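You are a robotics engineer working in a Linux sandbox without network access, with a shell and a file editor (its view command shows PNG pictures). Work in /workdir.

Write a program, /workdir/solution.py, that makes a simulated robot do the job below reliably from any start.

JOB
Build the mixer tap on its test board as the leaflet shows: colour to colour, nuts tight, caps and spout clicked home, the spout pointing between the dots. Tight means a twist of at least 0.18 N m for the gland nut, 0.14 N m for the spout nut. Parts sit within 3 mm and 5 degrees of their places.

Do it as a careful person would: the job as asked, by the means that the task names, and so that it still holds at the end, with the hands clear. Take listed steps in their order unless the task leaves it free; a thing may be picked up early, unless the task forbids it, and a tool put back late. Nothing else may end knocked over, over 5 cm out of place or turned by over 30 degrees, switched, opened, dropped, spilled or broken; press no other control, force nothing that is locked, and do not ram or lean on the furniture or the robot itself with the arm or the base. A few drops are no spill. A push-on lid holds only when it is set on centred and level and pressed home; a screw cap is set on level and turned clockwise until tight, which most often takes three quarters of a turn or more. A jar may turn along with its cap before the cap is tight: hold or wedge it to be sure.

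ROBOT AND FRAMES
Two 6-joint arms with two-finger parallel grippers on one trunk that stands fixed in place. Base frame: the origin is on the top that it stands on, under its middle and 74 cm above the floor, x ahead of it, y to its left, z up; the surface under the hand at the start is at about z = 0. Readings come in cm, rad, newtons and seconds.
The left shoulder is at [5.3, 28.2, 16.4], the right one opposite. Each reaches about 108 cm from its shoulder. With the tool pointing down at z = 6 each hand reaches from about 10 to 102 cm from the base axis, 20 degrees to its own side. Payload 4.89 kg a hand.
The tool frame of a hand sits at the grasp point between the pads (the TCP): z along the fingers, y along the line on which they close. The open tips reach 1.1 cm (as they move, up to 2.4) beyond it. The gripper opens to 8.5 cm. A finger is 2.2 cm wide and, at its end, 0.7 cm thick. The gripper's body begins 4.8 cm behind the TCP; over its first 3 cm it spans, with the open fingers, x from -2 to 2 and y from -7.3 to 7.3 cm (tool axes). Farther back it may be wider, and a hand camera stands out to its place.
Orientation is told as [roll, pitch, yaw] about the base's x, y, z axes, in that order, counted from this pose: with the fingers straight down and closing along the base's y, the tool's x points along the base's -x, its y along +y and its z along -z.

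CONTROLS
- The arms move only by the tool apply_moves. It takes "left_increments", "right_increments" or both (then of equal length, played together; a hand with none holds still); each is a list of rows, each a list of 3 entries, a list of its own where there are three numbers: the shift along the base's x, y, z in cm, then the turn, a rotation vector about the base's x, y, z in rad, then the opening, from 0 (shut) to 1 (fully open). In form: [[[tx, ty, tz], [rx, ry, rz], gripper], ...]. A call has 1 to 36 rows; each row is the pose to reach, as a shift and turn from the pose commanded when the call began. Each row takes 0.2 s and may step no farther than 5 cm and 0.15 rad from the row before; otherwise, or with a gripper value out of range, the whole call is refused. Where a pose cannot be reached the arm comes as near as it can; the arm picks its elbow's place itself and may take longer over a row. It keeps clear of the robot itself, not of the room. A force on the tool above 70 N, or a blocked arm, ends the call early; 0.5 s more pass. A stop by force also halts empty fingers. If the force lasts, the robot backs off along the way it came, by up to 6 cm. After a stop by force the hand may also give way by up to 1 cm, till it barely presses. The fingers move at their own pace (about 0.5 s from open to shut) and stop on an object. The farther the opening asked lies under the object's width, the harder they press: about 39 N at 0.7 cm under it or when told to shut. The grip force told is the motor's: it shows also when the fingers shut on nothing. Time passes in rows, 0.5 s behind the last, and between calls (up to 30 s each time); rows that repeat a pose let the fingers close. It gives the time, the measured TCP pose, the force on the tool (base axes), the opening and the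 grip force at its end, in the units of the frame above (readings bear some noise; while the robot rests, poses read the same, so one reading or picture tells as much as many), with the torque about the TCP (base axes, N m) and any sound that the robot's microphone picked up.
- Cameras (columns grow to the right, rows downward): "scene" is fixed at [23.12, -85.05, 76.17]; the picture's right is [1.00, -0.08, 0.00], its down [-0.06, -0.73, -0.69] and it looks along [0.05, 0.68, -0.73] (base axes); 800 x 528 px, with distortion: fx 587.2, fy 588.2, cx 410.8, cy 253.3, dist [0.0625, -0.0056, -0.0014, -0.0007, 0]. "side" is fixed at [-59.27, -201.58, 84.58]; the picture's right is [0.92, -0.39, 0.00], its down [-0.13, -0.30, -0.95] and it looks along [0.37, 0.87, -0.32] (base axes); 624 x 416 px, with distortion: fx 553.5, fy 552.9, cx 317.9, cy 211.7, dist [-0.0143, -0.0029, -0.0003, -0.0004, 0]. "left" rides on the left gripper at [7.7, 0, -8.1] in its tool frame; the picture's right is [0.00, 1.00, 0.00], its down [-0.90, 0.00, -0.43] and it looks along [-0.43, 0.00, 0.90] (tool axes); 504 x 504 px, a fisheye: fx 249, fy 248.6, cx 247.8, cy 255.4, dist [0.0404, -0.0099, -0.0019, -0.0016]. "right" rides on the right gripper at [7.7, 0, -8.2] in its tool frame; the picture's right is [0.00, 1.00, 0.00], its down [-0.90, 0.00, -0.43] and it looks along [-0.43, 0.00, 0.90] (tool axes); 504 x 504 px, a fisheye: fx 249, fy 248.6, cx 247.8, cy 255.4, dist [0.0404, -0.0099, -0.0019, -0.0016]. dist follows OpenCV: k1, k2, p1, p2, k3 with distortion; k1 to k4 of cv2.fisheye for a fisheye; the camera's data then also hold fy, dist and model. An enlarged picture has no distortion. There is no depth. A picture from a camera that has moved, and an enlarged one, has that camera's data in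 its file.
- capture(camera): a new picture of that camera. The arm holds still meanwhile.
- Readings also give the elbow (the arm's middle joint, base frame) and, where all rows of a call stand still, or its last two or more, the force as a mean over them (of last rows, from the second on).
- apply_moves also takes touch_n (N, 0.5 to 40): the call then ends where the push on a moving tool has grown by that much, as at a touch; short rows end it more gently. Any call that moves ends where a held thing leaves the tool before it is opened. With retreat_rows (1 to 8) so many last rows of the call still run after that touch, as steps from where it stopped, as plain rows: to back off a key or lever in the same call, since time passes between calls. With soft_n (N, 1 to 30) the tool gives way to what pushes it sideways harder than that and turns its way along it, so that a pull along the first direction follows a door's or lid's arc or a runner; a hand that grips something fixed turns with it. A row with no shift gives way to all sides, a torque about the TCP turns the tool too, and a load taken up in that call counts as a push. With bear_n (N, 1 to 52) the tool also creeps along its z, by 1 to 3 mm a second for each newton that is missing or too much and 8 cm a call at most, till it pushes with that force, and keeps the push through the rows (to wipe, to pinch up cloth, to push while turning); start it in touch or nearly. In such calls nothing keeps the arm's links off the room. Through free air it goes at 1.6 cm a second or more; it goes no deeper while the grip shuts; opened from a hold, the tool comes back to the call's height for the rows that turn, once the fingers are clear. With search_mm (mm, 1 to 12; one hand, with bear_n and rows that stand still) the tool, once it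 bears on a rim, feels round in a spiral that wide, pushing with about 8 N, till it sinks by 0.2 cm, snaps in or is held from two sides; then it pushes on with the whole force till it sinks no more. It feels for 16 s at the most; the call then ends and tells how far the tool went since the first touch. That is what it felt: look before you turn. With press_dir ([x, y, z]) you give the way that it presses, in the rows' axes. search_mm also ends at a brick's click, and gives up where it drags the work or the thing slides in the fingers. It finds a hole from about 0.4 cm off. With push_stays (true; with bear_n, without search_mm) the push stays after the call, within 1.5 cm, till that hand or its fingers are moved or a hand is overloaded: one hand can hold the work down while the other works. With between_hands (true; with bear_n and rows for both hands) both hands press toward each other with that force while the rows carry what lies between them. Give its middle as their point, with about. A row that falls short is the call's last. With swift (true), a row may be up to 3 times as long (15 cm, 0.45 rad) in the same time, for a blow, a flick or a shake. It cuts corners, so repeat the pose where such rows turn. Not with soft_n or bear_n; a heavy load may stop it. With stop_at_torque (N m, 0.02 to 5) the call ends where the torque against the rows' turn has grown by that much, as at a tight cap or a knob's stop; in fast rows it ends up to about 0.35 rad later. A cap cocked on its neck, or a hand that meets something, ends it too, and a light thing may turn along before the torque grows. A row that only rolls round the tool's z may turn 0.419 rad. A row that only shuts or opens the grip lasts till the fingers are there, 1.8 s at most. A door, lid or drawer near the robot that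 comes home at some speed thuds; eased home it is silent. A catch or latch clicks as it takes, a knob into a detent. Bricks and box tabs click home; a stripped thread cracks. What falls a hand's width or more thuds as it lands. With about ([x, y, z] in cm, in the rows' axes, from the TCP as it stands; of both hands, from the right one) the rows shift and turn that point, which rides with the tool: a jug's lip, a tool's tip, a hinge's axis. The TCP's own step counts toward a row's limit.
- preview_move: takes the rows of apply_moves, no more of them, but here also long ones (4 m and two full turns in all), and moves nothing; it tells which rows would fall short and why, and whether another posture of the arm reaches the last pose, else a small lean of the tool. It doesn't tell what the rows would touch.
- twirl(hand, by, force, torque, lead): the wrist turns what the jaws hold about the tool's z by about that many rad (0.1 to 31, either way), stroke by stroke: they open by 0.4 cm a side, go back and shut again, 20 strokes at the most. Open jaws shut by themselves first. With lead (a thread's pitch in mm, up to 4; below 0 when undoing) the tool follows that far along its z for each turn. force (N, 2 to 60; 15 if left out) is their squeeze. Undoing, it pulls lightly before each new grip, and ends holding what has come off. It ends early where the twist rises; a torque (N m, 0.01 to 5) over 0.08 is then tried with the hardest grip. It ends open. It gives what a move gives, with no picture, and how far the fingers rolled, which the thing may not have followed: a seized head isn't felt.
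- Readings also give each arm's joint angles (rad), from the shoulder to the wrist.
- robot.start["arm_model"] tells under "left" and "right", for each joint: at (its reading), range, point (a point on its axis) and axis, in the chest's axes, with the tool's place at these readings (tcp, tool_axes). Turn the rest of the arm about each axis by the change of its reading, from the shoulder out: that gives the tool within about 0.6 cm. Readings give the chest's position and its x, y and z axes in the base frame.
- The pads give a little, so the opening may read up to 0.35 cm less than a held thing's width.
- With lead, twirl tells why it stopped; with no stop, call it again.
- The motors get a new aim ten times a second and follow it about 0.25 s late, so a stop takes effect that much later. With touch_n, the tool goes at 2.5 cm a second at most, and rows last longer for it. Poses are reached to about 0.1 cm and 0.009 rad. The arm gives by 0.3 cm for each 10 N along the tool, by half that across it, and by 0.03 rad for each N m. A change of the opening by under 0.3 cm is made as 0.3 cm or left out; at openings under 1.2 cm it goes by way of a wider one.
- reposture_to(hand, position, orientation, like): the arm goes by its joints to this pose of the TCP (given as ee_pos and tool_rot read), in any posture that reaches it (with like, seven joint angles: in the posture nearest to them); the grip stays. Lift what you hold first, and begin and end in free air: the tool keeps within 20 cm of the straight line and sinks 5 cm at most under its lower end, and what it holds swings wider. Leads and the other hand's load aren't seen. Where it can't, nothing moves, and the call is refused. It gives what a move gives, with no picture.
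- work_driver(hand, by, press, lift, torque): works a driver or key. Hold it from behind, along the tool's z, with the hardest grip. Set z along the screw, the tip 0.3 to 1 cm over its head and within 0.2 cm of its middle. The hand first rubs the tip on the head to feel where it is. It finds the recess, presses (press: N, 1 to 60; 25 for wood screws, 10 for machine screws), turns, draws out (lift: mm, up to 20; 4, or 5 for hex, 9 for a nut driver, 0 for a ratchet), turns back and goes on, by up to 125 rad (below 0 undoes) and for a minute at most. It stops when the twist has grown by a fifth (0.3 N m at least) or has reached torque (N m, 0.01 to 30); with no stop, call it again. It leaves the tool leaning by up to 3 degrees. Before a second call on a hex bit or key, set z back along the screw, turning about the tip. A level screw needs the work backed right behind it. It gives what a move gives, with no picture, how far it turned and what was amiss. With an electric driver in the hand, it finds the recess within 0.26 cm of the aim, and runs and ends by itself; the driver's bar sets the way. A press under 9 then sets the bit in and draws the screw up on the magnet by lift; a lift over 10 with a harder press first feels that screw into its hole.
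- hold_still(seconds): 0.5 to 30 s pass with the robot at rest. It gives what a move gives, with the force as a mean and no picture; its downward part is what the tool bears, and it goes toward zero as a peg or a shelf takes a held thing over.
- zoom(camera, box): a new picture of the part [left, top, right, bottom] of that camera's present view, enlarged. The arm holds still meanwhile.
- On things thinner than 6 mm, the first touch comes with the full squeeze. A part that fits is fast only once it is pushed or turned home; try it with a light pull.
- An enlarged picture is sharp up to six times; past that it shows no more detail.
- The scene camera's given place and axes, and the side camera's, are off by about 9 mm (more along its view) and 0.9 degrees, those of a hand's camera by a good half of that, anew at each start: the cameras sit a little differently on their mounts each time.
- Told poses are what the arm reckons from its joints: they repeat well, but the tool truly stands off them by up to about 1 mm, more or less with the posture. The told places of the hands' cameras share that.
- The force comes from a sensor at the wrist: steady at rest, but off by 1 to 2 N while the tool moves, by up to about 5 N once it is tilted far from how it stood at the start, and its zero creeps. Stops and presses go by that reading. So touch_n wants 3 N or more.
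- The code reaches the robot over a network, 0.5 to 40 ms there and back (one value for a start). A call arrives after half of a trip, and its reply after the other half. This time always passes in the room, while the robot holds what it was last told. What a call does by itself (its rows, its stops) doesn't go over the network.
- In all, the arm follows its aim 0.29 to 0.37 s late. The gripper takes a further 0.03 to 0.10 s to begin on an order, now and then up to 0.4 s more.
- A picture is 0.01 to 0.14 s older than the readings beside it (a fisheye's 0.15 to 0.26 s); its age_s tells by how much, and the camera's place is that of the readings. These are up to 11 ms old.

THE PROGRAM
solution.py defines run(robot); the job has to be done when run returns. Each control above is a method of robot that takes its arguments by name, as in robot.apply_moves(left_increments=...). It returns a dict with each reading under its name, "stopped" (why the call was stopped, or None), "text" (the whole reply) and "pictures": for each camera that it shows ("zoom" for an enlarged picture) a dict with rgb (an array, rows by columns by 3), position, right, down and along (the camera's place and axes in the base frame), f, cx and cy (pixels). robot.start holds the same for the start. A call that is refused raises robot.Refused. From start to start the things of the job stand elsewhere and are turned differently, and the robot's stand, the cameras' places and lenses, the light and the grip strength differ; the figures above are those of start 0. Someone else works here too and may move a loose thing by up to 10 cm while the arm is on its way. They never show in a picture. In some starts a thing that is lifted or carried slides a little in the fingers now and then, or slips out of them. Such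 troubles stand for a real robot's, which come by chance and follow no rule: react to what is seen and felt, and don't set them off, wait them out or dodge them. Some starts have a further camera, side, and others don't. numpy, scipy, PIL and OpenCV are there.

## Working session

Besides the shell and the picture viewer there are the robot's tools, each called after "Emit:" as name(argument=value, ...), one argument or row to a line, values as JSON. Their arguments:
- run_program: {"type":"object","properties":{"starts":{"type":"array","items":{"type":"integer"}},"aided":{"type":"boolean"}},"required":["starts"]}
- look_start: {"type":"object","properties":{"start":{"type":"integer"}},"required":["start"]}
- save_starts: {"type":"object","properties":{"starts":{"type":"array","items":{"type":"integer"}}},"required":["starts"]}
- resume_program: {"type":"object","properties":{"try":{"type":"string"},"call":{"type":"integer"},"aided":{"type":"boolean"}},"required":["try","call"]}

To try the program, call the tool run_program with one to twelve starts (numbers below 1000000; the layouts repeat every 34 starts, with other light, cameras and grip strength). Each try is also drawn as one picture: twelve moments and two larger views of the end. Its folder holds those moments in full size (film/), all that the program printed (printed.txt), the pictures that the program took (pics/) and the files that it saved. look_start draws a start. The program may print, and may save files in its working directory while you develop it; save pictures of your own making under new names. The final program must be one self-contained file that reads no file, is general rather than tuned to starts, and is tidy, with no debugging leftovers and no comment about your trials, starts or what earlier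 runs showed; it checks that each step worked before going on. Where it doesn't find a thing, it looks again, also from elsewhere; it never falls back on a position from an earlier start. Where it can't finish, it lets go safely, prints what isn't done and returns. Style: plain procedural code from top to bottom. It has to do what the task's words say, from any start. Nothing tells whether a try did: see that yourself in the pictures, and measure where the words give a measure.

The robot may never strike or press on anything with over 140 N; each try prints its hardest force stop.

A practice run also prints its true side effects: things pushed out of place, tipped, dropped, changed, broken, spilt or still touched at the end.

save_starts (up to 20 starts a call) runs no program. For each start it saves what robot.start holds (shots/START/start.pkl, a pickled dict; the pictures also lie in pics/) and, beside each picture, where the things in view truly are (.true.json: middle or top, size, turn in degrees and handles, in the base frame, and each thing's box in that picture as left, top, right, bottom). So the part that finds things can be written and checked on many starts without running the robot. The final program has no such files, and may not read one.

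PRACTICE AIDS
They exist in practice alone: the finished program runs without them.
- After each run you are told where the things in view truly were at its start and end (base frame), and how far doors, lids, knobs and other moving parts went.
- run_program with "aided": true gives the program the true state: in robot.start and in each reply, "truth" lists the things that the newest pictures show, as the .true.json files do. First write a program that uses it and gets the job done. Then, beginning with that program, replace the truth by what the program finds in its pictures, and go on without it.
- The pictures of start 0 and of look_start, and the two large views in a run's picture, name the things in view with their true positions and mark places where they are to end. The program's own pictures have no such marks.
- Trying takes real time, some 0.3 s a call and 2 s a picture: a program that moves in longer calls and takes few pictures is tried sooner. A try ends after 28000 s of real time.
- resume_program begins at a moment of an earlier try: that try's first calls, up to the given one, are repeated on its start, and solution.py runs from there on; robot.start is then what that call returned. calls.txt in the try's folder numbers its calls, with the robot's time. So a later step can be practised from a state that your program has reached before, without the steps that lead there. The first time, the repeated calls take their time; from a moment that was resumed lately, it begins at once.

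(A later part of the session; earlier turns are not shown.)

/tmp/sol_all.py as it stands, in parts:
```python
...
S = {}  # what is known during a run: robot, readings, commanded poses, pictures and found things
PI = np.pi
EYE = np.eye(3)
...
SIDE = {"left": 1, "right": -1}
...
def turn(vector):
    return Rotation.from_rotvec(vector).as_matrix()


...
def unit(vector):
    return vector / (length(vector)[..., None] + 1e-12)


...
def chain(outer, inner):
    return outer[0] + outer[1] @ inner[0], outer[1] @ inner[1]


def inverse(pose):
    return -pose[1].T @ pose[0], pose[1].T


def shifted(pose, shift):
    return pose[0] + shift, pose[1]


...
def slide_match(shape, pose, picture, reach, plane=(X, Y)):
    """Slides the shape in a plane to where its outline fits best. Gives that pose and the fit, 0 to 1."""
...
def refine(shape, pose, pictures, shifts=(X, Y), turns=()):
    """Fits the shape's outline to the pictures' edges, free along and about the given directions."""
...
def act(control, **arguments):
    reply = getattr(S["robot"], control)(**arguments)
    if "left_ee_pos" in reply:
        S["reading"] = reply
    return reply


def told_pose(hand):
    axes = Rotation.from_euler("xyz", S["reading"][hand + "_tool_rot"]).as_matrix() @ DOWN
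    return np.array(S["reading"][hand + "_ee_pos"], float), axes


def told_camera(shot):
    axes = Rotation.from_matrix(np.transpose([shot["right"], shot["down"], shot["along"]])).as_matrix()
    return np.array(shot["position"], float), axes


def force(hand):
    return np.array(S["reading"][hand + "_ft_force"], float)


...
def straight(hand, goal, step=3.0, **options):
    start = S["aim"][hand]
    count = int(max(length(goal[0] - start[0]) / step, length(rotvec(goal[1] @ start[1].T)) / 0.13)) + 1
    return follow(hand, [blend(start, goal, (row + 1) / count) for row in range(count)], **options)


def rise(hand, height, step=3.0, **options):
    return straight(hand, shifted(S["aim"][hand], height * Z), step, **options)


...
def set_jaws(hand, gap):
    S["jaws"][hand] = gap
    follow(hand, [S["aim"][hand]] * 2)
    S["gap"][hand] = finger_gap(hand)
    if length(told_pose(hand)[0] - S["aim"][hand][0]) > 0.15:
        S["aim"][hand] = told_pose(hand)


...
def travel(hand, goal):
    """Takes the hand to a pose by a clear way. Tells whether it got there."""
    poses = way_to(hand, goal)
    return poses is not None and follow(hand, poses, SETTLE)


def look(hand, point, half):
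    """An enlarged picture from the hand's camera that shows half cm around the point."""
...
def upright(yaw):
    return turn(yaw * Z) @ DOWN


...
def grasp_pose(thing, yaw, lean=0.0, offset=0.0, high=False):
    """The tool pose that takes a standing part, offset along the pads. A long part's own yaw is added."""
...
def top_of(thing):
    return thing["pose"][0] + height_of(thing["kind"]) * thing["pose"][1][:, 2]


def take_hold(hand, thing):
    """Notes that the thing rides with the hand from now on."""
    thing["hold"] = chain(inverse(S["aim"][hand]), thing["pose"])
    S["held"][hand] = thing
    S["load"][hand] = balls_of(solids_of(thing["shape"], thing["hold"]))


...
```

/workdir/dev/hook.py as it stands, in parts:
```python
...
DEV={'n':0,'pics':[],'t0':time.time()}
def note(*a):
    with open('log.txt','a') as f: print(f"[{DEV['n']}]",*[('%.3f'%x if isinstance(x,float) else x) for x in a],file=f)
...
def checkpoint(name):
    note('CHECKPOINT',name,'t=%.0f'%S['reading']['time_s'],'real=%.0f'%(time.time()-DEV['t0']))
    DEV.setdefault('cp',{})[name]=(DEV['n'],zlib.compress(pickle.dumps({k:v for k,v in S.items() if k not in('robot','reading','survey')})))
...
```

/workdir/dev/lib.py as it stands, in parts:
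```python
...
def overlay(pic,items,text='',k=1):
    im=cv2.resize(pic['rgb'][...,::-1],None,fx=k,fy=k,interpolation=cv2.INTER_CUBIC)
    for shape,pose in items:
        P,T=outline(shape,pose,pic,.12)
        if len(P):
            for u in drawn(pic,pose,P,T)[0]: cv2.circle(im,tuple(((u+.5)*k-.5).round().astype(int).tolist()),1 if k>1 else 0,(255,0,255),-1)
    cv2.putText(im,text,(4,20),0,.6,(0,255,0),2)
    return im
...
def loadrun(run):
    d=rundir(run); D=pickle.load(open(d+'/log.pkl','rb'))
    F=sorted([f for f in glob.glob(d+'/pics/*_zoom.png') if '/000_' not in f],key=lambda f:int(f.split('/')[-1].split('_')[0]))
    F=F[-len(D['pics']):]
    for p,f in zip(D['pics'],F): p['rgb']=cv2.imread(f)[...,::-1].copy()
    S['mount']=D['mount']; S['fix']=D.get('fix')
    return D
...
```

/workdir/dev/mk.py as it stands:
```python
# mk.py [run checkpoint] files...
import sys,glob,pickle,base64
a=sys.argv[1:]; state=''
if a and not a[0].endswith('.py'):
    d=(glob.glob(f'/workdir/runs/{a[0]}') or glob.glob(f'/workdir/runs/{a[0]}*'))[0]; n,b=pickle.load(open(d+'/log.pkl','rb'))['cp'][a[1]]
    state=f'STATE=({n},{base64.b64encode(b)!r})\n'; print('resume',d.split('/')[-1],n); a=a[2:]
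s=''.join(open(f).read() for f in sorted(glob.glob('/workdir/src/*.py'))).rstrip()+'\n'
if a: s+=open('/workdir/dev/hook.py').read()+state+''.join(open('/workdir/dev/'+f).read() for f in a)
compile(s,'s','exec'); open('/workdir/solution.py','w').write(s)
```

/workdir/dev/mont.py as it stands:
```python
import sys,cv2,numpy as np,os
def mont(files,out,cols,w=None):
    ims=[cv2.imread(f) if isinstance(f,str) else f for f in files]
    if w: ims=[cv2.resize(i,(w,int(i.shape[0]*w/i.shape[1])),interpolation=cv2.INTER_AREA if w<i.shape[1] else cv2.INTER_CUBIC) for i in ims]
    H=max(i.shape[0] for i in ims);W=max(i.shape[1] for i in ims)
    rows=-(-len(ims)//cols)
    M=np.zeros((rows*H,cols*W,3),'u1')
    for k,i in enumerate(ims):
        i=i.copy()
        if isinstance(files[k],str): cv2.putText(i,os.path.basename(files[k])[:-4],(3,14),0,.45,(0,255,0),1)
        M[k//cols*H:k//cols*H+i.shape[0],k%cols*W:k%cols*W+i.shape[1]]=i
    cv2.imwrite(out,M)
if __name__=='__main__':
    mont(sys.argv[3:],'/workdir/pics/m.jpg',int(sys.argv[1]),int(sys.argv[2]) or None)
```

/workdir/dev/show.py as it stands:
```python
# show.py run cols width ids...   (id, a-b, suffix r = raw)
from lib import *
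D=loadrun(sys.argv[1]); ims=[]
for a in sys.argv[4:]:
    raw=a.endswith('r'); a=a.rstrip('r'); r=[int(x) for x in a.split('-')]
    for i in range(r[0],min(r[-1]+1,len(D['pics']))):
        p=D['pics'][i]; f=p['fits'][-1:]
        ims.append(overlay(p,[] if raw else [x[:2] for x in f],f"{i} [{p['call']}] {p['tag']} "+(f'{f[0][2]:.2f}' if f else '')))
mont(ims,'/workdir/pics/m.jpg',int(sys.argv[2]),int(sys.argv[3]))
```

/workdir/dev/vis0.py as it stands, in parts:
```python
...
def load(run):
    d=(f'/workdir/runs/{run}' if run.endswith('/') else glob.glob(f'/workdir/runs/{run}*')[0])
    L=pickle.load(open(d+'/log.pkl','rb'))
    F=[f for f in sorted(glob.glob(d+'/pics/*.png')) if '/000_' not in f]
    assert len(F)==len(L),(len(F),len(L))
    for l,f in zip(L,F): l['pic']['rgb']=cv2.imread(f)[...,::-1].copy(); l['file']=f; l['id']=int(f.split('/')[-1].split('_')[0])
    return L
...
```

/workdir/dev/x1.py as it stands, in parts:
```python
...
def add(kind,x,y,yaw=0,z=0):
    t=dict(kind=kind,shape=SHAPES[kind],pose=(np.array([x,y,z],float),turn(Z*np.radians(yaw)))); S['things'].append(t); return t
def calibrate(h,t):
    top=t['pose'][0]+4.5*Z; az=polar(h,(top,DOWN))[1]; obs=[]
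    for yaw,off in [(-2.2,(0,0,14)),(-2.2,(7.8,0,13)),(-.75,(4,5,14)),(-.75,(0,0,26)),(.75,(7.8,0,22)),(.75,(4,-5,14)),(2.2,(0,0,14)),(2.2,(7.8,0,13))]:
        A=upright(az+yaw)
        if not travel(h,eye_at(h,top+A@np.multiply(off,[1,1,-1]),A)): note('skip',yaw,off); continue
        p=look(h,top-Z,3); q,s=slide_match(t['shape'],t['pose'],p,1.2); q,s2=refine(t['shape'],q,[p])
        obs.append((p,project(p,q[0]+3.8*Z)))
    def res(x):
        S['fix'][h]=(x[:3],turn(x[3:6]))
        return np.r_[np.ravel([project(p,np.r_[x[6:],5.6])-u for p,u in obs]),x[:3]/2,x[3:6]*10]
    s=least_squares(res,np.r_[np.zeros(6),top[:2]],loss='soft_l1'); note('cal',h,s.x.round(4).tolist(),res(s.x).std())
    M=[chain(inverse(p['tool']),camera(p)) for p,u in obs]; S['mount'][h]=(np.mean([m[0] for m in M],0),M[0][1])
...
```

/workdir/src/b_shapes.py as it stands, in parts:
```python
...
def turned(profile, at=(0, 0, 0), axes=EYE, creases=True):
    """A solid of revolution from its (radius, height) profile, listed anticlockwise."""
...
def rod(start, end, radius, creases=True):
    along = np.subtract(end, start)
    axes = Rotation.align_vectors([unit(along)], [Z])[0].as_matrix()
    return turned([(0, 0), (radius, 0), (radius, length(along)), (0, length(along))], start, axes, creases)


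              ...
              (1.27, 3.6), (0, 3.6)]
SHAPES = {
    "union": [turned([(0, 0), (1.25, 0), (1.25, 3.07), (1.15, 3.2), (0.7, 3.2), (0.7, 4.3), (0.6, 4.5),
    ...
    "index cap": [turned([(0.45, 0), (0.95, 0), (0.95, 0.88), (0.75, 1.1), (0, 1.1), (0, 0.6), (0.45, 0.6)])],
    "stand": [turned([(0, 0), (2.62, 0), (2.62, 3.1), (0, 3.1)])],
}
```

View /workdir/pics/m.jpg

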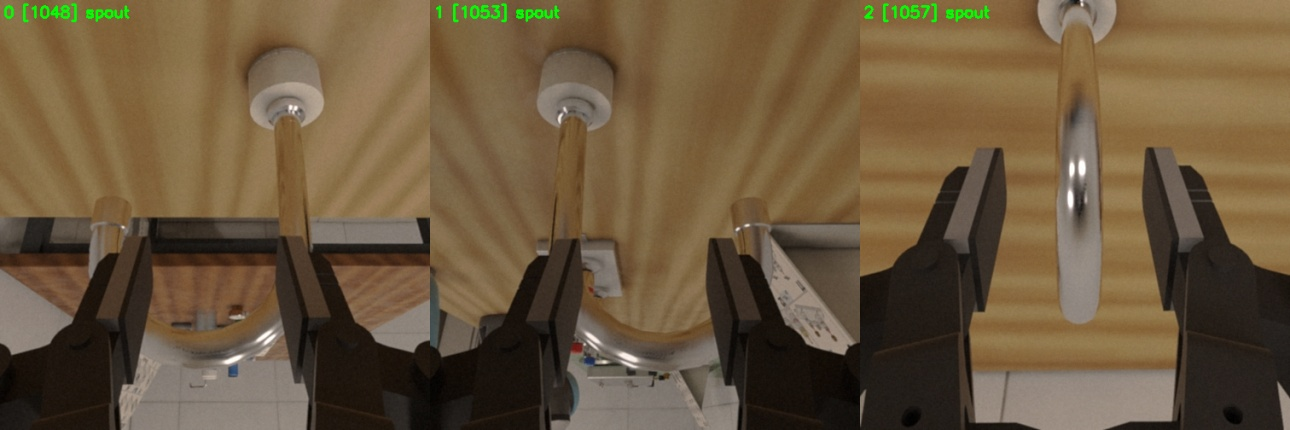

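```bash
cd /workdir && python - <<'E'
p='src/b_shapes.py'; s=open(p).read()
s=s.replace('''SHAPES = {''','''NECK = [(5.5 - 5.5 * np.cos(angle), 0, 13.5 + 5.5 * np.sin(angle)) for angle in np.linspace(0, PI, 13)]
SHAPES = {''')
s=s.replace('''    "stand":''','''    "spout": [turned([(0, 0), (0.88, 0), (0.88, 3.0), (1.3, 3.0), (1.3, 3.8), (0, 3.8)]),
              rod((0, 0, 3.8), NECK[0], 0.9, False), rod((11, 0, 12.1), NECK[-1], 0.9, False),
              rod((11, 0, 10.5), (11, 0, 12.1), 1.05)] + [rod(a, b, 0.9, False) for a, b in zip(NECK, NECK[1:])],
    "stand":''')
open(p,'w').write(s)
E
cat > dev/t12.py <<'E'
from lib import *
V=loadrun('029')['pics']; V=V+[loadrun('028')['pics'][16]]
st=(np.array([36,44.5,0.]),EYE); sp=(np.array([36,44.5,.3]),turn(.02*Y)); ims=[]
for p in V:
    q,s=slide_match(SHAPES['spout'],sp,p,1.); q,s2=refine(SHAPES['spout'],q,[p],EYE,(Y,))
    a,t=slide_match(SHAPES['stand'],st,p,1.)
    print(q[0],q[1][0,2],s,s2,a[0],t); ims.append(overlay(p,[(SHAPES['spout'],q),(SHAPES['stand'],a)],k=2))
mont(ims[:2],'/workdir/pics/m.jpg',2,750)
E
python dev/t12.py
```

```text
[36.086 44.389  0.355] 0.018110557171382515 0.4316085508253243 0.3668665174916091 [36.    44.714  0.   ] 0.8170516425283356
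[36.024 44.717  0.394] 0.026309354242344193 0.46823310457554695 0.37953282078343126 [36.    44.357  0.   ] 0.7905458566262964
[36.251 44.573 -0.06 ] -0.00484040722779553 0.5484258901292478 0.3895202917126926 [36.071 44.571  0.   ] 0.6034478878536276
[36.581 44.609  0.371] -0.008847049242009332 0.6353452826868569 0.4438971795566841 [36.    44.673  0.   ] 0.48855599227389
```

View /workdir/pics/m.jpg

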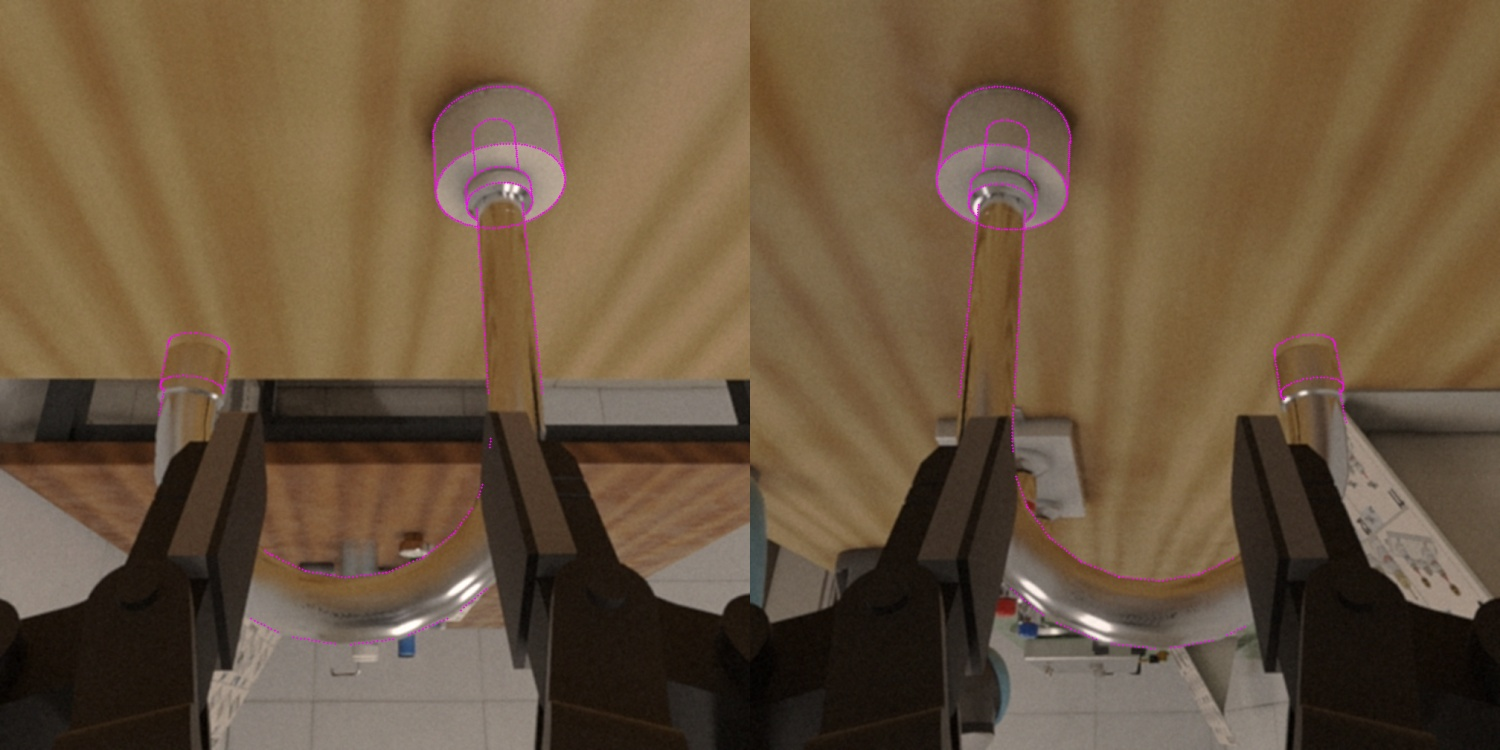

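```bash
cd /workdir && python - <<'E'
p='dev/x1.py'; s=open(p).read()
s=s.replace("def calibrate(h,t):\n    top=t['pose'][0]+4.5*Z;","def calibrate(h,t,H=4.5,z=3.8):\n    top=t['pose'][0]+H*Z;").replace("q[0]+3.8*Z","q[0]+z*Z").replace("np.r_[x[6:],5.6]","np.r_[x[6:],t['pose'][0][2]+z]")
open(p,'w').write(s)
E
cat > dev/x3.py <<'E'
def spin(h,t):
    pose=chain(S['aim'][h],t['rel']); A=S['aim'][h][1]; sh=SHAPES['spout'][:2]
    p=look(h,pose[0]+2.5*Z,3); q,s=slide_match(sh,pose,p,.8,(A[:,0],A[:,1])); q,s2=refine(sh,q,[p],(X,Y))
    piv=pose[0]+14.5*pose[1][:,2]; R=turn(np.cross(unit(pose[0]+2.5*pose[1][:,2]-piv),unit(q[0]+2.5*pose[1][:,2]-piv)))
    t['rel']=chain(inverse(S['aim'][h]),(piv+R@(pose[0]-piv),R@pose[1])); note('inhand',p['i'],t['rel'][0],t['rel'][1][:,2].round(3).tolist(),s,s2)
def go(T):
    h='left'; T[18]['pose']=(np.array([31.52,7.63,13.4]),EYE); calibrate(h,T[18],1.1,1.0); checkpoint('cal')
    DEV['tag']='spout'; t=add('spout',36.05,44.54,0,.35); t['pose']=(t['pose'][0],turn(.022*Y)); del S['fixtures'][1]
    set_jaws(h,3.5); g=chain(t['pose'],(np.array([.2,0,15.4]),upright(0))); assert travel(h,shifted(g,8*Z)); DEV['all']=1
    straight(h,g,.5,touch_n=5); set_jaws(h,0); take_hold(h,t); t['rel']=t['hold']; straight(h,shifted(g,5*t['pose'][1][:,2]),.5,settle=6); DEV['all']=0; spin(h,t)
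    n=T[13]; n['pose']=(np.r_[31.52,.1,9.2],EYE); w=lambda z,d=0: chain((np.r_[n['pose'][0][:2],z]-d*X,turn(PI*Z)),inverse(t['rel']))
    assert travel(h,w(12.5,7.5)); p=look(h,top_of(n),3); q,s=slide_match(n['shape'],n['pose'],p,.5); n['pose'],s2=refine(n['shape'],q,[p]); note(n['pose'][0],s)
    straight(h,w(12.5),settle=6); spin(h,t); straight(h,w(11.6),settle=6); checkpoint('over'); DEV['tr']=[]
    for z in np.arange(11.2,6,-.2):
        straight(h,w(z),.1,settle=0); DEV['tr'][-1]+='/%.2f'%chain(told_pose(h),t['rel'])[0][2]
        if force(h)[2]>40: break
    note(*DEV.pop('tr')); look(h,top_of(n),3); set_jaws(h,3.5); look(h,top_of(n),3); rise(h,10); checkpoint('spout')
E
python dev/mk.py 028 caps2 x1.py x2.py x3.py
```

```text
resume 028_start0 1043
```

Emit:
resume_program(
  try="028_start0",
  call=1043,
)

```text
start 0: the program ran to its end; ended at 1884 s after 70 calls; force stops 0; side effects: none; picture: runs/030_start0/film.png
truly, at the start (base frame, cm): mixer body middle [12.0, 17.5, 3.1], turned -33.0 degrees; wall rose middle [17.7, -0.1, 0.8], turned -94.0 degrees; union seal middle [14.7, -34.5, 0.4], turned 27.0 degrees; red cartridge middle [36.6, -35.4, 3.5], turned -131.0 degrees; valve cover middle [53.6, 35.4, 1.0], turned 21.0 degrees; cross lever middle [44.2, -16.9, 0.9], turned -37.0 degrees; wall rose middle [19.1, -14.7, 0.8], turned -113.0 degrees; union seal middle [27.1, -19.0, 0.4], turned 171.0 degrees; blue cartridge middle [20.5, -36.6, 3.5], turned 2.0 degrees; valve cover middle [49.2, 7.5, 1.0], turned -40.0 degrees; cross lever middle [49.6, -30.8, 0.9], turned 83.0 degrees; spout bush middle [40.4, -0.1, 1.6], turned -106.0 degrees; spout ring middle [37.0, -51.5, 0.4], turned 130.0 degrees; gland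 nut middle [34.9, 14.5, 0.7], turned -84.0 degrees; red index cap middle [47.6, 26.2, 0.6], turned 12.0 degrees; gland nut middle [39.6, 32.3, 0.7], turned 68.0 degrees
truly, at the end (base frame, cm): mixer body middle [31.5, 0.1, 6.7], turned -90.0 degrees; wall rose middle [31.5, 7.6, 2.6], turned -150.0 degrees; valve cover middle [31.6, -7.4, 10.5], turned 74.0 degrees; cross lever middle [31.5, 7.6, 12.4], turned 90.0 degrees; wall rose middle [31.6, -7.5, 2.6], turned -151.0 degrees; valve cover middle [31.5, 7.6, 10.5], turned 16.0 degrees; cross lever middle [31.5, -7.3, 12.4], turned 90.0 degrees; blue index cap middle [31.6, -7.4, 14.0], turned -55.0 degrees; spout nut middle [31.5, 0.1, 10.2], turned 91.0 degrees; swan neck spout middle [26.1, 0.0, 18.2], turned -90.0 degrees; leaflet middle [66.1, -3.1, 13.3], turned -90.0 degrees
```

```bash
cd /workdir && d=$(ls -d runs/* | tail -1); echo $d; cat $d/log.txt | cut -c1-700;  python dev/show.py last 5 260 8-12
```

```text
runs/030_start0
[1069] cal left [0.0887, 0.0412, -0.2559, 0.0061, 0.0073, 0.0027, 31.5553, 7.6092] 0.576
[1069] CHECKPOINT cal t=1816 real=32
[1073]   l apply {'touch_n': 5} [36.62 44.54 15.72] F [ 0.6 -0.6  1.1] Tz 0.010 g 3.550 0.100 
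[1074]   l apply {} [36.6  44.55 15.73] F [ 0.5 -0.5  1.3] Tz 0.000 g 1.850 38.600 
[1075]   l apply {} [36.66 44.57 20.69] F [ 0.2 -0.7 -0.6] Tz 0.000 g 1.850 38.800 
[1076] inhand 8 [ 0.29  0.06 15.4 ] [-0.006, -0.004, -1.0] 0.691 0.398
[1080] [31.57  0.03  9.2 ] 0.792
[1082] inhand 10 [ 0.17 -0.01 15.4 ] [0.002, 0.001, -1.0] 0.671 0.462
[1083] CHECKPOINT over t=1848 real=63
[1105]   l apply {} [31.39  0.04 23.42] F [-2.6  2.6 25.9] Tz 0.030 g 1.850 38.700 {'heard': 'snap'}
[1109] 26.62:-0/11.22 26.41:-0/11.01 26.22:1/10.82 25.99:-1/10.59 25.82:-0/10.42 25.62:0/10.22 25.39:-0/9.99 25.18:-1/9.78 25.01:-0/9.61 24.82:-0/9.42 24.61:-0/9.21 24.41:0/9.01 24.18:-0/8.78 24.04:-1/8.64 23.81:-0/8.41 23.63:-1/8.23 23.61:2/8.21 23.60:11/8.20 23.59:14/8.19 23.57:18/8.17 23.55:23/8.15 23.42:26/8.02 23.44:31(4)/8.04 23.31:32(5)/7.91 22.88:26/7.48 22.88:31/7.48
[1113] CHECKPOINT spout t=1884 real=176
```

View /workdir/pics/m.jpg

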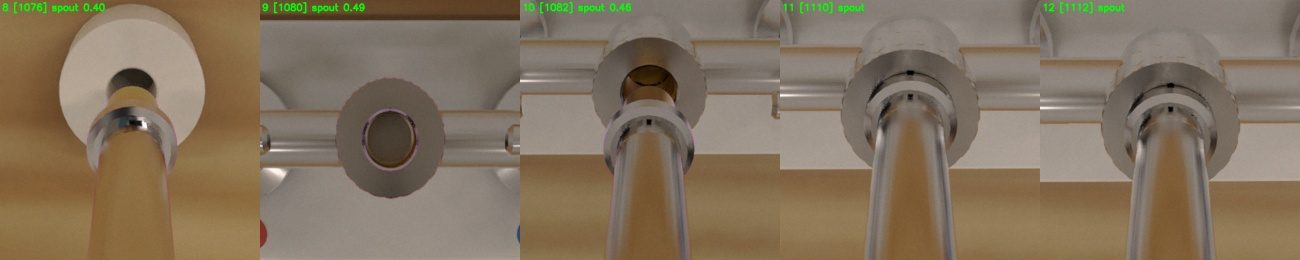

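```bash
cd /workdir && cat > dev/x3.py <<'E'
def go(T):
    h='left'; t=T[-1]; n=T[13]; w=lambda z,d=0: chain((np.r_[n['pose'][0][:2],z]-d*X,turn(PI*Z)),inverse(t['rel']))
    straight(h,w(7.5),.2,touch_n=4); DEV['tr']=[]; rest=force(h)
    for i in range(30):
        give=np.clip(.012*(force(h)-rest),-.1,.1)*[1,1,0]
        straight(h,shifted(S['aim'][h],give-.25*Z),.13,settle=0); DEV['tr'][-1]+='/%.2f'%told_pose(h)[0][0]
        if force(h)[2]>52: break
    note(*DEV.pop('tr')); look(h,top_of(n),3); rise(h,1.2,.3); set_jaws(h,3.5); look(h,top_of(n),3); rise(h,10)
E
python dev/mk.py 030 over x1.py x2.py x3.py
```

```text
resume 030_start0 1083
```

Emit:
resume_program(
  try="030_start0",
  call=1083,
)

```text
start 0: the program ran to its end; ended at 1877 s after 23 calls; force stops 0; side effects: none; picture: runs/031_start0/film.png
truly, at the start (base frame, cm): mixer body middle [12.0, 17.5, 3.1], turned -33.0 degrees; wall rose middle [17.7, -0.1, 0.8], turned -94.0 degrees; union seal middle [14.7, -34.5, 0.4], turned 27.0 degrees; red cartridge middle [36.6, -35.4, 3.5], turned -131.0 degrees; valve cover middle [53.6, 35.4, 1.0], turned 21.0 degrees; cross lever middle [44.2, -16.9, 0.9], turned -37.0 degrees; wall rose middle [19.1, -14.7, 0.8], turned -113.0 degrees; union seal middle [27.1, -19.0, 0.4], turned 171.0 degrees; blue cartridge middle [20.5, -36.6, 3.5], turned 2.0 degrees; valve cover middle [49.2, 7.5, 1.0], turned -40.0 degrees; cross lever middle [49.6, -30.8, 0.9], turned 83.0 degrees; spout bush middle [40.4, -0.1, 1.6], turned -106.0 degrees; spout ring middle [37.0, -51.5, 0.4], turned 130.0 degrees; gland nut middle [34.9, 14.5, 0.7], turned -84.0 degrees; red index cap middle [47.6, 26.2, 0.6], turned 12.0 degrees;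 gland nut middle [39.6, 32.3, 0.7], turned 68.0 degrees
truly, at the end (base frame, cm): mixer body middle [31.5, 0.1, 6.7], turned -90.0 degrees; wall rose middle [31.5, 7.6, 2.6], turned -150.0 degrees; valve cover middle [31.6, -7.4, 10.5], turned 74.0 degrees; cross lever middle [31.5, 7.7, 12.4], turned 90.0 degrees; wall rose middle [31.6, -7.5, 2.6], turned -151.0 degrees; valve cover middle [31.4, 7.6, 10.5], turned 16.0 degrees; cross lever middle [31.5, -7.3, 12.4], turned 90.0 degrees; blue index cap middle [31.5, -7.4, 14.0], turned -55.0 degrees; spout nut middle [31.5, 0.1, 10.2], turned 91.0 degrees; swan neck spout middle [26.1, 0.1, 18.2], turned -90.0 degrees; leaflet middle [66.1, -3.1, 13.3], turned -90.0 degrees
```

```bash
cd /workdir && d=$(ls -d runs/* | tail -1); echo $d; cat $d/log.txt | cut -c1-900; cat > dev/x3.py <<'E'
def go(T):
    h='right'; t=T[9]; t['pose']=(np.r_[t['pose'][0][:2],9.2],EYE); set_jaws(h,5); g=grasp_pose(t,.8); travel(h,shifted(g,5*Z)); straight(h,g,.5); DEV['w']=700
    for q in (.2,.27,.35,.45,.6,.9): act('twirl',hand=h,by=3,force=20,torque=q,lead=1.5)
E
python dev/mk.py 022 nut x1.py x2.py x3.py
```

```text
runs/031_start0
[1084]   l apply {'touch_n': 4} [31.39  0.08 23.59] F [ 0.8 -1.2  0.9] Tz 0.010 g 1.850 39.100 {'stopped': 'touch'}
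[1089]   l apply {} [31.38  0.04 23.46] F [-2.7  1.3 27.7] Tz 0.010 g 1.850 38.800 {'heard': 'snap'}
[1101] 23.60:7/31.39 23.60:11/31.41 23.59:18/31.38 23.58:22/31.39 23.46:28/31.38 23.46:32/31.37 23.15:32/31.38 22.90:31/31.38 22.90:36/31.38 22.41:29/31.36 22.29:33/31.36 21.98:32/31.34 21.73:34/31.37 21.73:39/31.37 21.72:44/31.37 21.71:51/31.37 21.70:56/31.37
resume 022_start0 476
```

Emit:
resume_program(
  try="022_start0",
  call=476,
)

```text
start 0: the program ran to its end; ended at 935 s after 10 calls; force stops 0; side effects: none; picture: runs/032_start0/film.png
truly, at the start (base frame, cm): mixer body middle [12.0, 17.5, 3.1], turned -33.0 degrees; wall rose middle [17.7, -0.1, 0.8], turned -94.0 degrees; union seal middle [14.7, -34.5, 0.4], turned 27.0 degrees; red cartridge middle [36.6, -35.4, 3.5], turned -131.0 degrees; valve cover middle [53.6, 35.4, 1.0], turned 21.0 degrees; cross lever middle [44.2, -16.9, 0.9], turned -37.0 degrees; wall rose middle [19.1, -14.7, 0.8], turned -113.0 degrees; union seal middle [27.1, -19.0, 0.4], turned 171.0 degrees; blue cartridge middle [20.5, -36.6, 3.5], turned 2.0 degrees; valve cover middle [49.2, 7.5, 1.0], turned -40.0 degrees; cross lever middle [49.6, -30.8, 0.9], turned 83.0 degrees; spout bush middle [40.4, -0.1, 1.6], turned -106.0 degrees; spout ring middle [37.0, -51.5, 0.4], turned 130.0 degrees; gland nut middle [34.9, 14.5, 0.7], turned -84.0 degrees; red index cap middle [47.6, 26.2, 0.6], turned 12.0 degrees; gland nut middle [39.6, 32.3, 0.7], turned 68.0 degrees
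truly, at the end (base frame, cm): mixer body middle [31.5, 0.0, 6.7], turned -91.0 degrees; wall rose middle [31.5, 7.6, 2.6], turned -150.0 degrees; red cartridge middle [31.6, 7.6, 10.5], turned -121.0 degrees; valve cover middle [53.6, 35.4, 1.0], turned 21.0 degrees; cross lever middle [44.2, -16.9, 0.9], turned -37.0 degrees; wall rose middle [31.6, -7.5, 2.6], turned -151.0 degrees; blue cartridge middle [31.5, -7.4, 10.5], turned -55.0 degrees; valve cover middle [49.2, 7.5, 1.0], turned -40.0 degrees; cross lever middle [49.6, -30.8, 0.9], turned 83.0 degrees; spout bush middle [40.4, -0.1, 1.6], turned -106.0 degrees; spout ring middle [37.0, -51.5, 0.4], turned 130.0 degrees; gland nut middle [31.6, 7.5, 9.9], turned -13.0 degrees; red index cap middle [47.6, 26.2, 0.6], turned 12.0 degrees; gland nut middle [39.6, 32.3, 0.7], turned 68.0 degrees; blue index cap middle [31.0, 25.2, 0.6], turned -90.0 degrees; spout nut middle [41.3, -5.9, 1.0], turned -165.0 degrees
```

```bash
cd /workdir && d=$(ls -d runs/* | tail -1); echo $d; cat $d/log.txt | cut -c1-400
```

```text
runs/032_start0
[481]   r twirl {'by': 3, 'force': 20, 'torque': 0.2, 'lead': 1.5} [31.51  7.59 11.76] F [ 0.2 -0.2  0.6] Tz 0.010 g 5.690 0.000 {'stopped': 'the twist at the wrist rose to the torque asked for', 'fingers rolled': 0.0, 'strokes': 2}
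[482]   r twirl {'by': 3, 'force': 20, 'torque': 0.27, 'lead': 1.5} [31.55  7.55 11.77] F [0.5 0.  0.3] Tz 0.000 g 5.590 0.100 {'stopped': 'the twist at the wrist rose to the torque asked for', 'fingers rolled': 0.0, 'strokes': 2}
[483]   r twirl {'by': 3, 'force': 20, 'torque': 0.35, 'lead': 1.5} [31.51  7.52 11.81] F [ 0.4 -0.4  0.8] Tz 0.010 g 5.520 0.000 {'stopped': 'the twist at the wrist rose to the torque asked for', 'fingers rolled': 0.017, 'strokes': 2}
[484]   r twirl {'by': 3, 'force': 20, 'torque': 0.45, 'lead': 1.5} [31.52  7.52 11.82] F [ 0.5 -0.2  0.3] Tz -0.020 g 5.520 0.000 {'stopped': 'the twist at the wrist rose to the torque asked for', 'fingers rolled': 0.0, 'strokes': 2}
[485]   r twirl {'by': 3, 'force': 20, 'torque': 0.6, 'lead': 1.5} [31.54  7.49 11.84] F [ 0.8 -0.1  0.6] Tz 0.000 g 5.570 0.000 {'stopped': 'the twist at the wrist rose to the torque asked for', 'fingers rolled': 0.506, 'strokes': 2}
[486]   r twirl {'by': 3, 'force': 20, 'torque': 0.9, 'lead': 1.5} [31.58  7.5  11.84] F [ 0.7 -0.3  0.1] Tz 0.000 g 5.640 0.100 {'fingers rolled': 3.002, 'strokes': 3}
```

```bash
cd /workdir && sed -n 1,22p dev/vis0.py; sed -n 30,76p dev/sv.py; cat dev/mont.py; ls runs/010_start4 runs/010_start4/pics | head -30; cat runs/010_start4/pics/$(ls runs/010_start4/pics | grep zoom.json | head -1)
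```

```text
import pickle,glob,json,numpy as np,cv2
from scipy.spatial.transform import Rotation as Rot
from scipy.optimize import least_squares
np.set_printoptions(suppress=True,precision=3,linewidth=200)
def load(run):
    d=(f'/workdir/runs/{run}' if run.endswith('/') else glob.glob(f'/workdir/runs/{run}*')[0])
    L=pickle.load(open(d+'/log.pkl','rb'))
    F=[f for f in sorted(glob.glob(d+'/pics/*.png')) if '/000_' not in f]
    assert len(F)==len(L),(len(F),len(L))
    for l,f in zip(L,F): l['pic']['rgb']=cv2.imread(f)[...,::-1].copy(); l['file']=f; l['id']=int(f.split('/')[-1].split('_')[0])
    return L
def frame(p,cal):
    A=np.array([p['right'],p['down'],p['along']]).T
    return p['position']+A@cal[:3], A@Rot.from_rotvec(cal[3:6]).as_matrix()
def proj(p,P,cal):
    o,A=frame(p,cal); c=(np.asarray(P)-o)@A
    x=c[...,:2]/c[...,2:]
    if len(cal)>6: x=x*(1+cal[6])
    if p.get('model')=='fisheye':
        r=np.linalg.norm(x,axis=-1,keepdims=True); t=np.arctan(r); D=p['dist']
        x=x/r*t*(1+D[0]*t**2+D[1]*t**4+D[2]*t**6+D[3]*t**8)
    return x*[p['f'],p.get('fy',p['f'])]+[p['cx'],p['cy']]
        if r['stopped'] or ex or np.linalg.norm(told(h)[0]-part[-1][0])>.3:
            print(h,'TROUBLE',part[-1][0],told(h)[0],r['stopped'],ex); S['aim'][h]=told(h); return False
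    return True
def polar(h,p):
    d=p-base(h); r=np.hypot(d[0],d[1])
    return np.array([r,wrap(np.arctan2(d[1],d[0])+SIDE[h]*np.arcsin(min(1,13.4/r))),p[2]])
def unpolar(h,c):
    a=c[1]-SIDE[h]*np.arcsin(min(1,13.4/c[0]))
    return np.array([base(h)[0]+c[0]*np.cos(a),base(h)[1]+c[0]*np.sin(a),c[2]])
def swing(h,p,rel=0):
    p0,R0=S['aim'][h]; a,b=polar(h,p0),polar(h,np.array(p,float))
    r0=wrap(np.arctan2(-R0[1,0],-R0[0,0])-a[1])
    n=int(max(np.linalg.norm((b-a)*[1,max(a[0],b[0])*1.3,1])/3.8,abs(b[1]+rel-a[1]-r0)/.13))+1
    P=[(unpolar(h,a+(b-a)*t),tool_axes(a[1]+r0+(b[1]+rel-a[1]-r0)*t)) for t in np.arange(1,n+1)/n]
    if max(q[0][0] for q in P)>max(54,p0[0]+.5):
        if a[0]>45: swing(h,unpolar(h,[44,a[1]+SIDE[h]*(np.arcsin(13.4/44)-np.arcsin(13.4/a[0])),38]))
        else: swing(h,unpolar(h,[44,b[1],38]))
        return swing(h,p,rel)
    return follow(h,P)
def shot(h,P,half,tag):
    p,R=S['aim'][h]; c0,A0=S['mount'][h]; L=S['lens'][h]
    c=(np.array(P)+half*np.array([[1,0,0],[-1,0,0],[0,1,0],[0,-1,0]])@R.T-p-R@c0)@(R@A0)
    rr=np.hypot(c[:,0],c[:,1]); th=np.arctan2(rr,c[:,2]); td=th*(1+L['dist'][0]*th**2+L['dist'][1]*th**4)
    uv=c[:,:2]*(td/rr)[:,None]*L['f']+[L['cx'],L['cy']]
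    box=np.clip(np.r_[uv.min(0),uv.max(0)],0,504).round().astype(int).tolist()
    q=act('zoom',camera=h,box=box)['pictures']['zoom']
    LOG.append(dict(hand=h,tag=tag,aim=S['aim'][h],at=P,pic={k:v for k,v in q.items() if k!='rgb'},r={k:v for k,v in S['r'].items() if k not in('pictures',)}))
    return q
def park(h): swing(h,unpolar(h,[44,SIDE[h]*2.4,36]))
def run(robot):
    S.update(robot=robot,r=robot.start,aim={},mount={},lens={})
    for h in SIDE:
        S['aim'][h]=p,R=told(h); q=robot.start['pictures'][h]
        S['mount'][h]=(R.T@(q['position']-p),R.T@np.array([q['right'],q['down'],q['along']]).T); S['lens'][h]=q
    for h in SIDE:
        p=S['aim'][h][0]; swing(h,[p[0],p[1],38],wrap(-polar(h,p)[1]))
    park('left')
    for h in('right','left'):
        s=SIDE[h]
        for x,y in [(28,68*s),(50,36*s),(46,4*s),(22,-18*s)]:
            swing(h,[x,y,38])
            p,R=S['aim'][h]; o=p+R@S['mount'][h][0]; o[2]=1
            for dx in(-11,11):
                for dy in(-12,12):
                    shot(h,o+R@[dx,dy,0],14,'survey')
        park(h)
    pickle.dump(LOG,open('log.pkl','wb'))
import sys,cv2,numpy as np,os
def mont(files,out,cols,w=None):
    ims=[cv2.imread(f) if isinstance(f,str) else f for f in files]
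    if w: ims=[cv2.resize(i,(w,int(i.shape[0]*w/i.shape[1])),interpolation=cv2.INTER_AREA if w<i.shape[1] else cv2.INTER_CUBIC) for i in ims]
    H=max(i.shape[0] for i in ims);W=max(i.shape[1] for i in ims)
    rows=-(-len(ims)//cols)
    M=np.zeros((rows*H,cols*W,3),'u1')
    for k,i in enumerate(ims):
        i=i.copy()
        if isinstance(files[k],str): cv2.putText(i,os.path.basename(files[k])[:-4],(3,14),0,.45,(0,255,0),1)
        M[k//cols*H:k//cols*H+i.shape[0],k%cols*W:k%cols*W+i.shape[1]]=i
    cv2.imwrite(out,M)
if __name__=='__main__':
    mont(sys.argv[3:],'/workdir/pics/m.jpg',int(sys.argv[1]),int(sys.argv[2]) or None)
runs/010_start4:
calls.txt
film
film.png
log.pkl
pics
printed.txt
solution.py

runs/010_start4/pics:
000_left.json
000_left.png
000_right.json
000_right.png
000_scene.json
000_scene.png
000_side.json
000_side.png
011_zoom.json
011_zoom.png
012_zoom.json
012_zoom.png
013_zoom.json
013_zoom.png
014_zoom.json
014_zoom.png
016_zoom.json
016_zoom.png
017_zoom.json
017_zoom.png
{"position": [25.63, -60.62, 46.08], "right": [0.9548, 0.2972, 0.0033], "down": [0.2669, -0.8622, 0.4306], "along": [0.1308, -0.4102, -0.9025], "f": 757.6, "cx": 470.1, "cy": 455.3, "age_s": 0.167}
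```

View /workdir/pics/lay0.jpg

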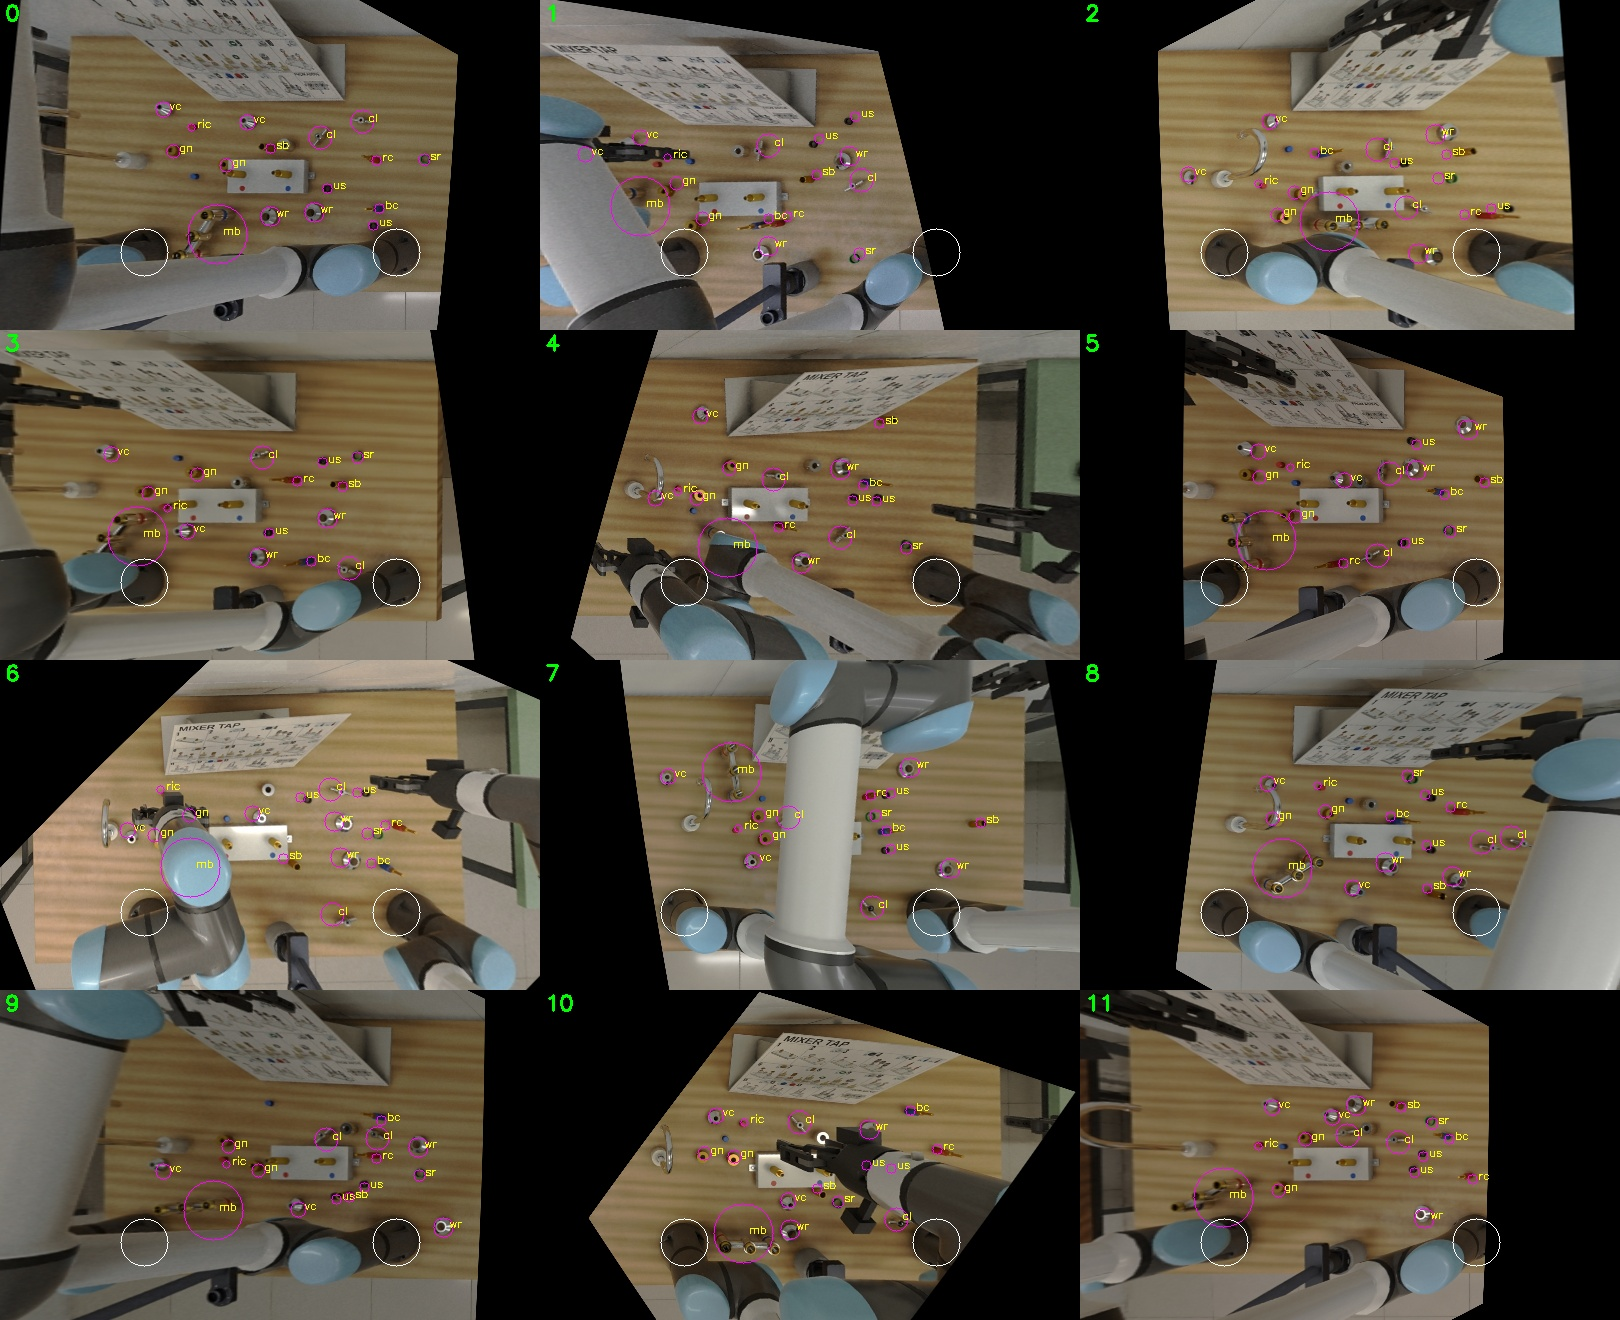

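```bash
cd /workdir && cat > dev/sdata.py <<'E'
from lib import *
import vis0
from layouts import truth
RUNS={**{s:f'009_start{s}/' for s in(1,30)},**{s:f'010_start{s}/' for s in(0,2,4,6,7,10,12,26,27,28,32,33)}}
def survey_pics(s):
    V=[]; S['fix']={h:(np.zeros(3),EYE) for h in SIDE}; S['mount']={}
    for l in vis0.load(RUNS[s]):
        q=l['pic']; S['reading']=l['r']; h=l['hand']
        p=dict(rgb=q['rgb'],f=q['f'],centre=np.array([q['cx'],q['cy']]),hand=h,told=told_camera(q),tool=told_pose(h),gap=l['r'][h+'_finger_gap'],at=np.array(l['at']),half=14,i=len(V))
        S['mount'][h]=chain(inverse(p['tool']),p['told']); V.append(p)
    return V
if __name__=='__main__':
    V=survey_pics(int(sys.argv[1])); print([p['rgb'].shape for p in V[:4]],V[0]['gap'])
    mont([overlay(V[i],[],str(i)) for i in map(int,sys.argv[2:])],'/workdir/pics/m.jpg',4,325)
E
python dev/sdata.py 4 8 9 10 11 12 13 14 15; python -c "
import cv2,glob; print(cv2.imread(sorted(glob.glob('runs/030_start0/pics/*zoom.png'))[-1]).shape)"
```

```text
[(504, 504, 3), (504, 504, 3), (504, 504, 3), (504, 504, 3)] 0.0
(504, 504, 3)
```

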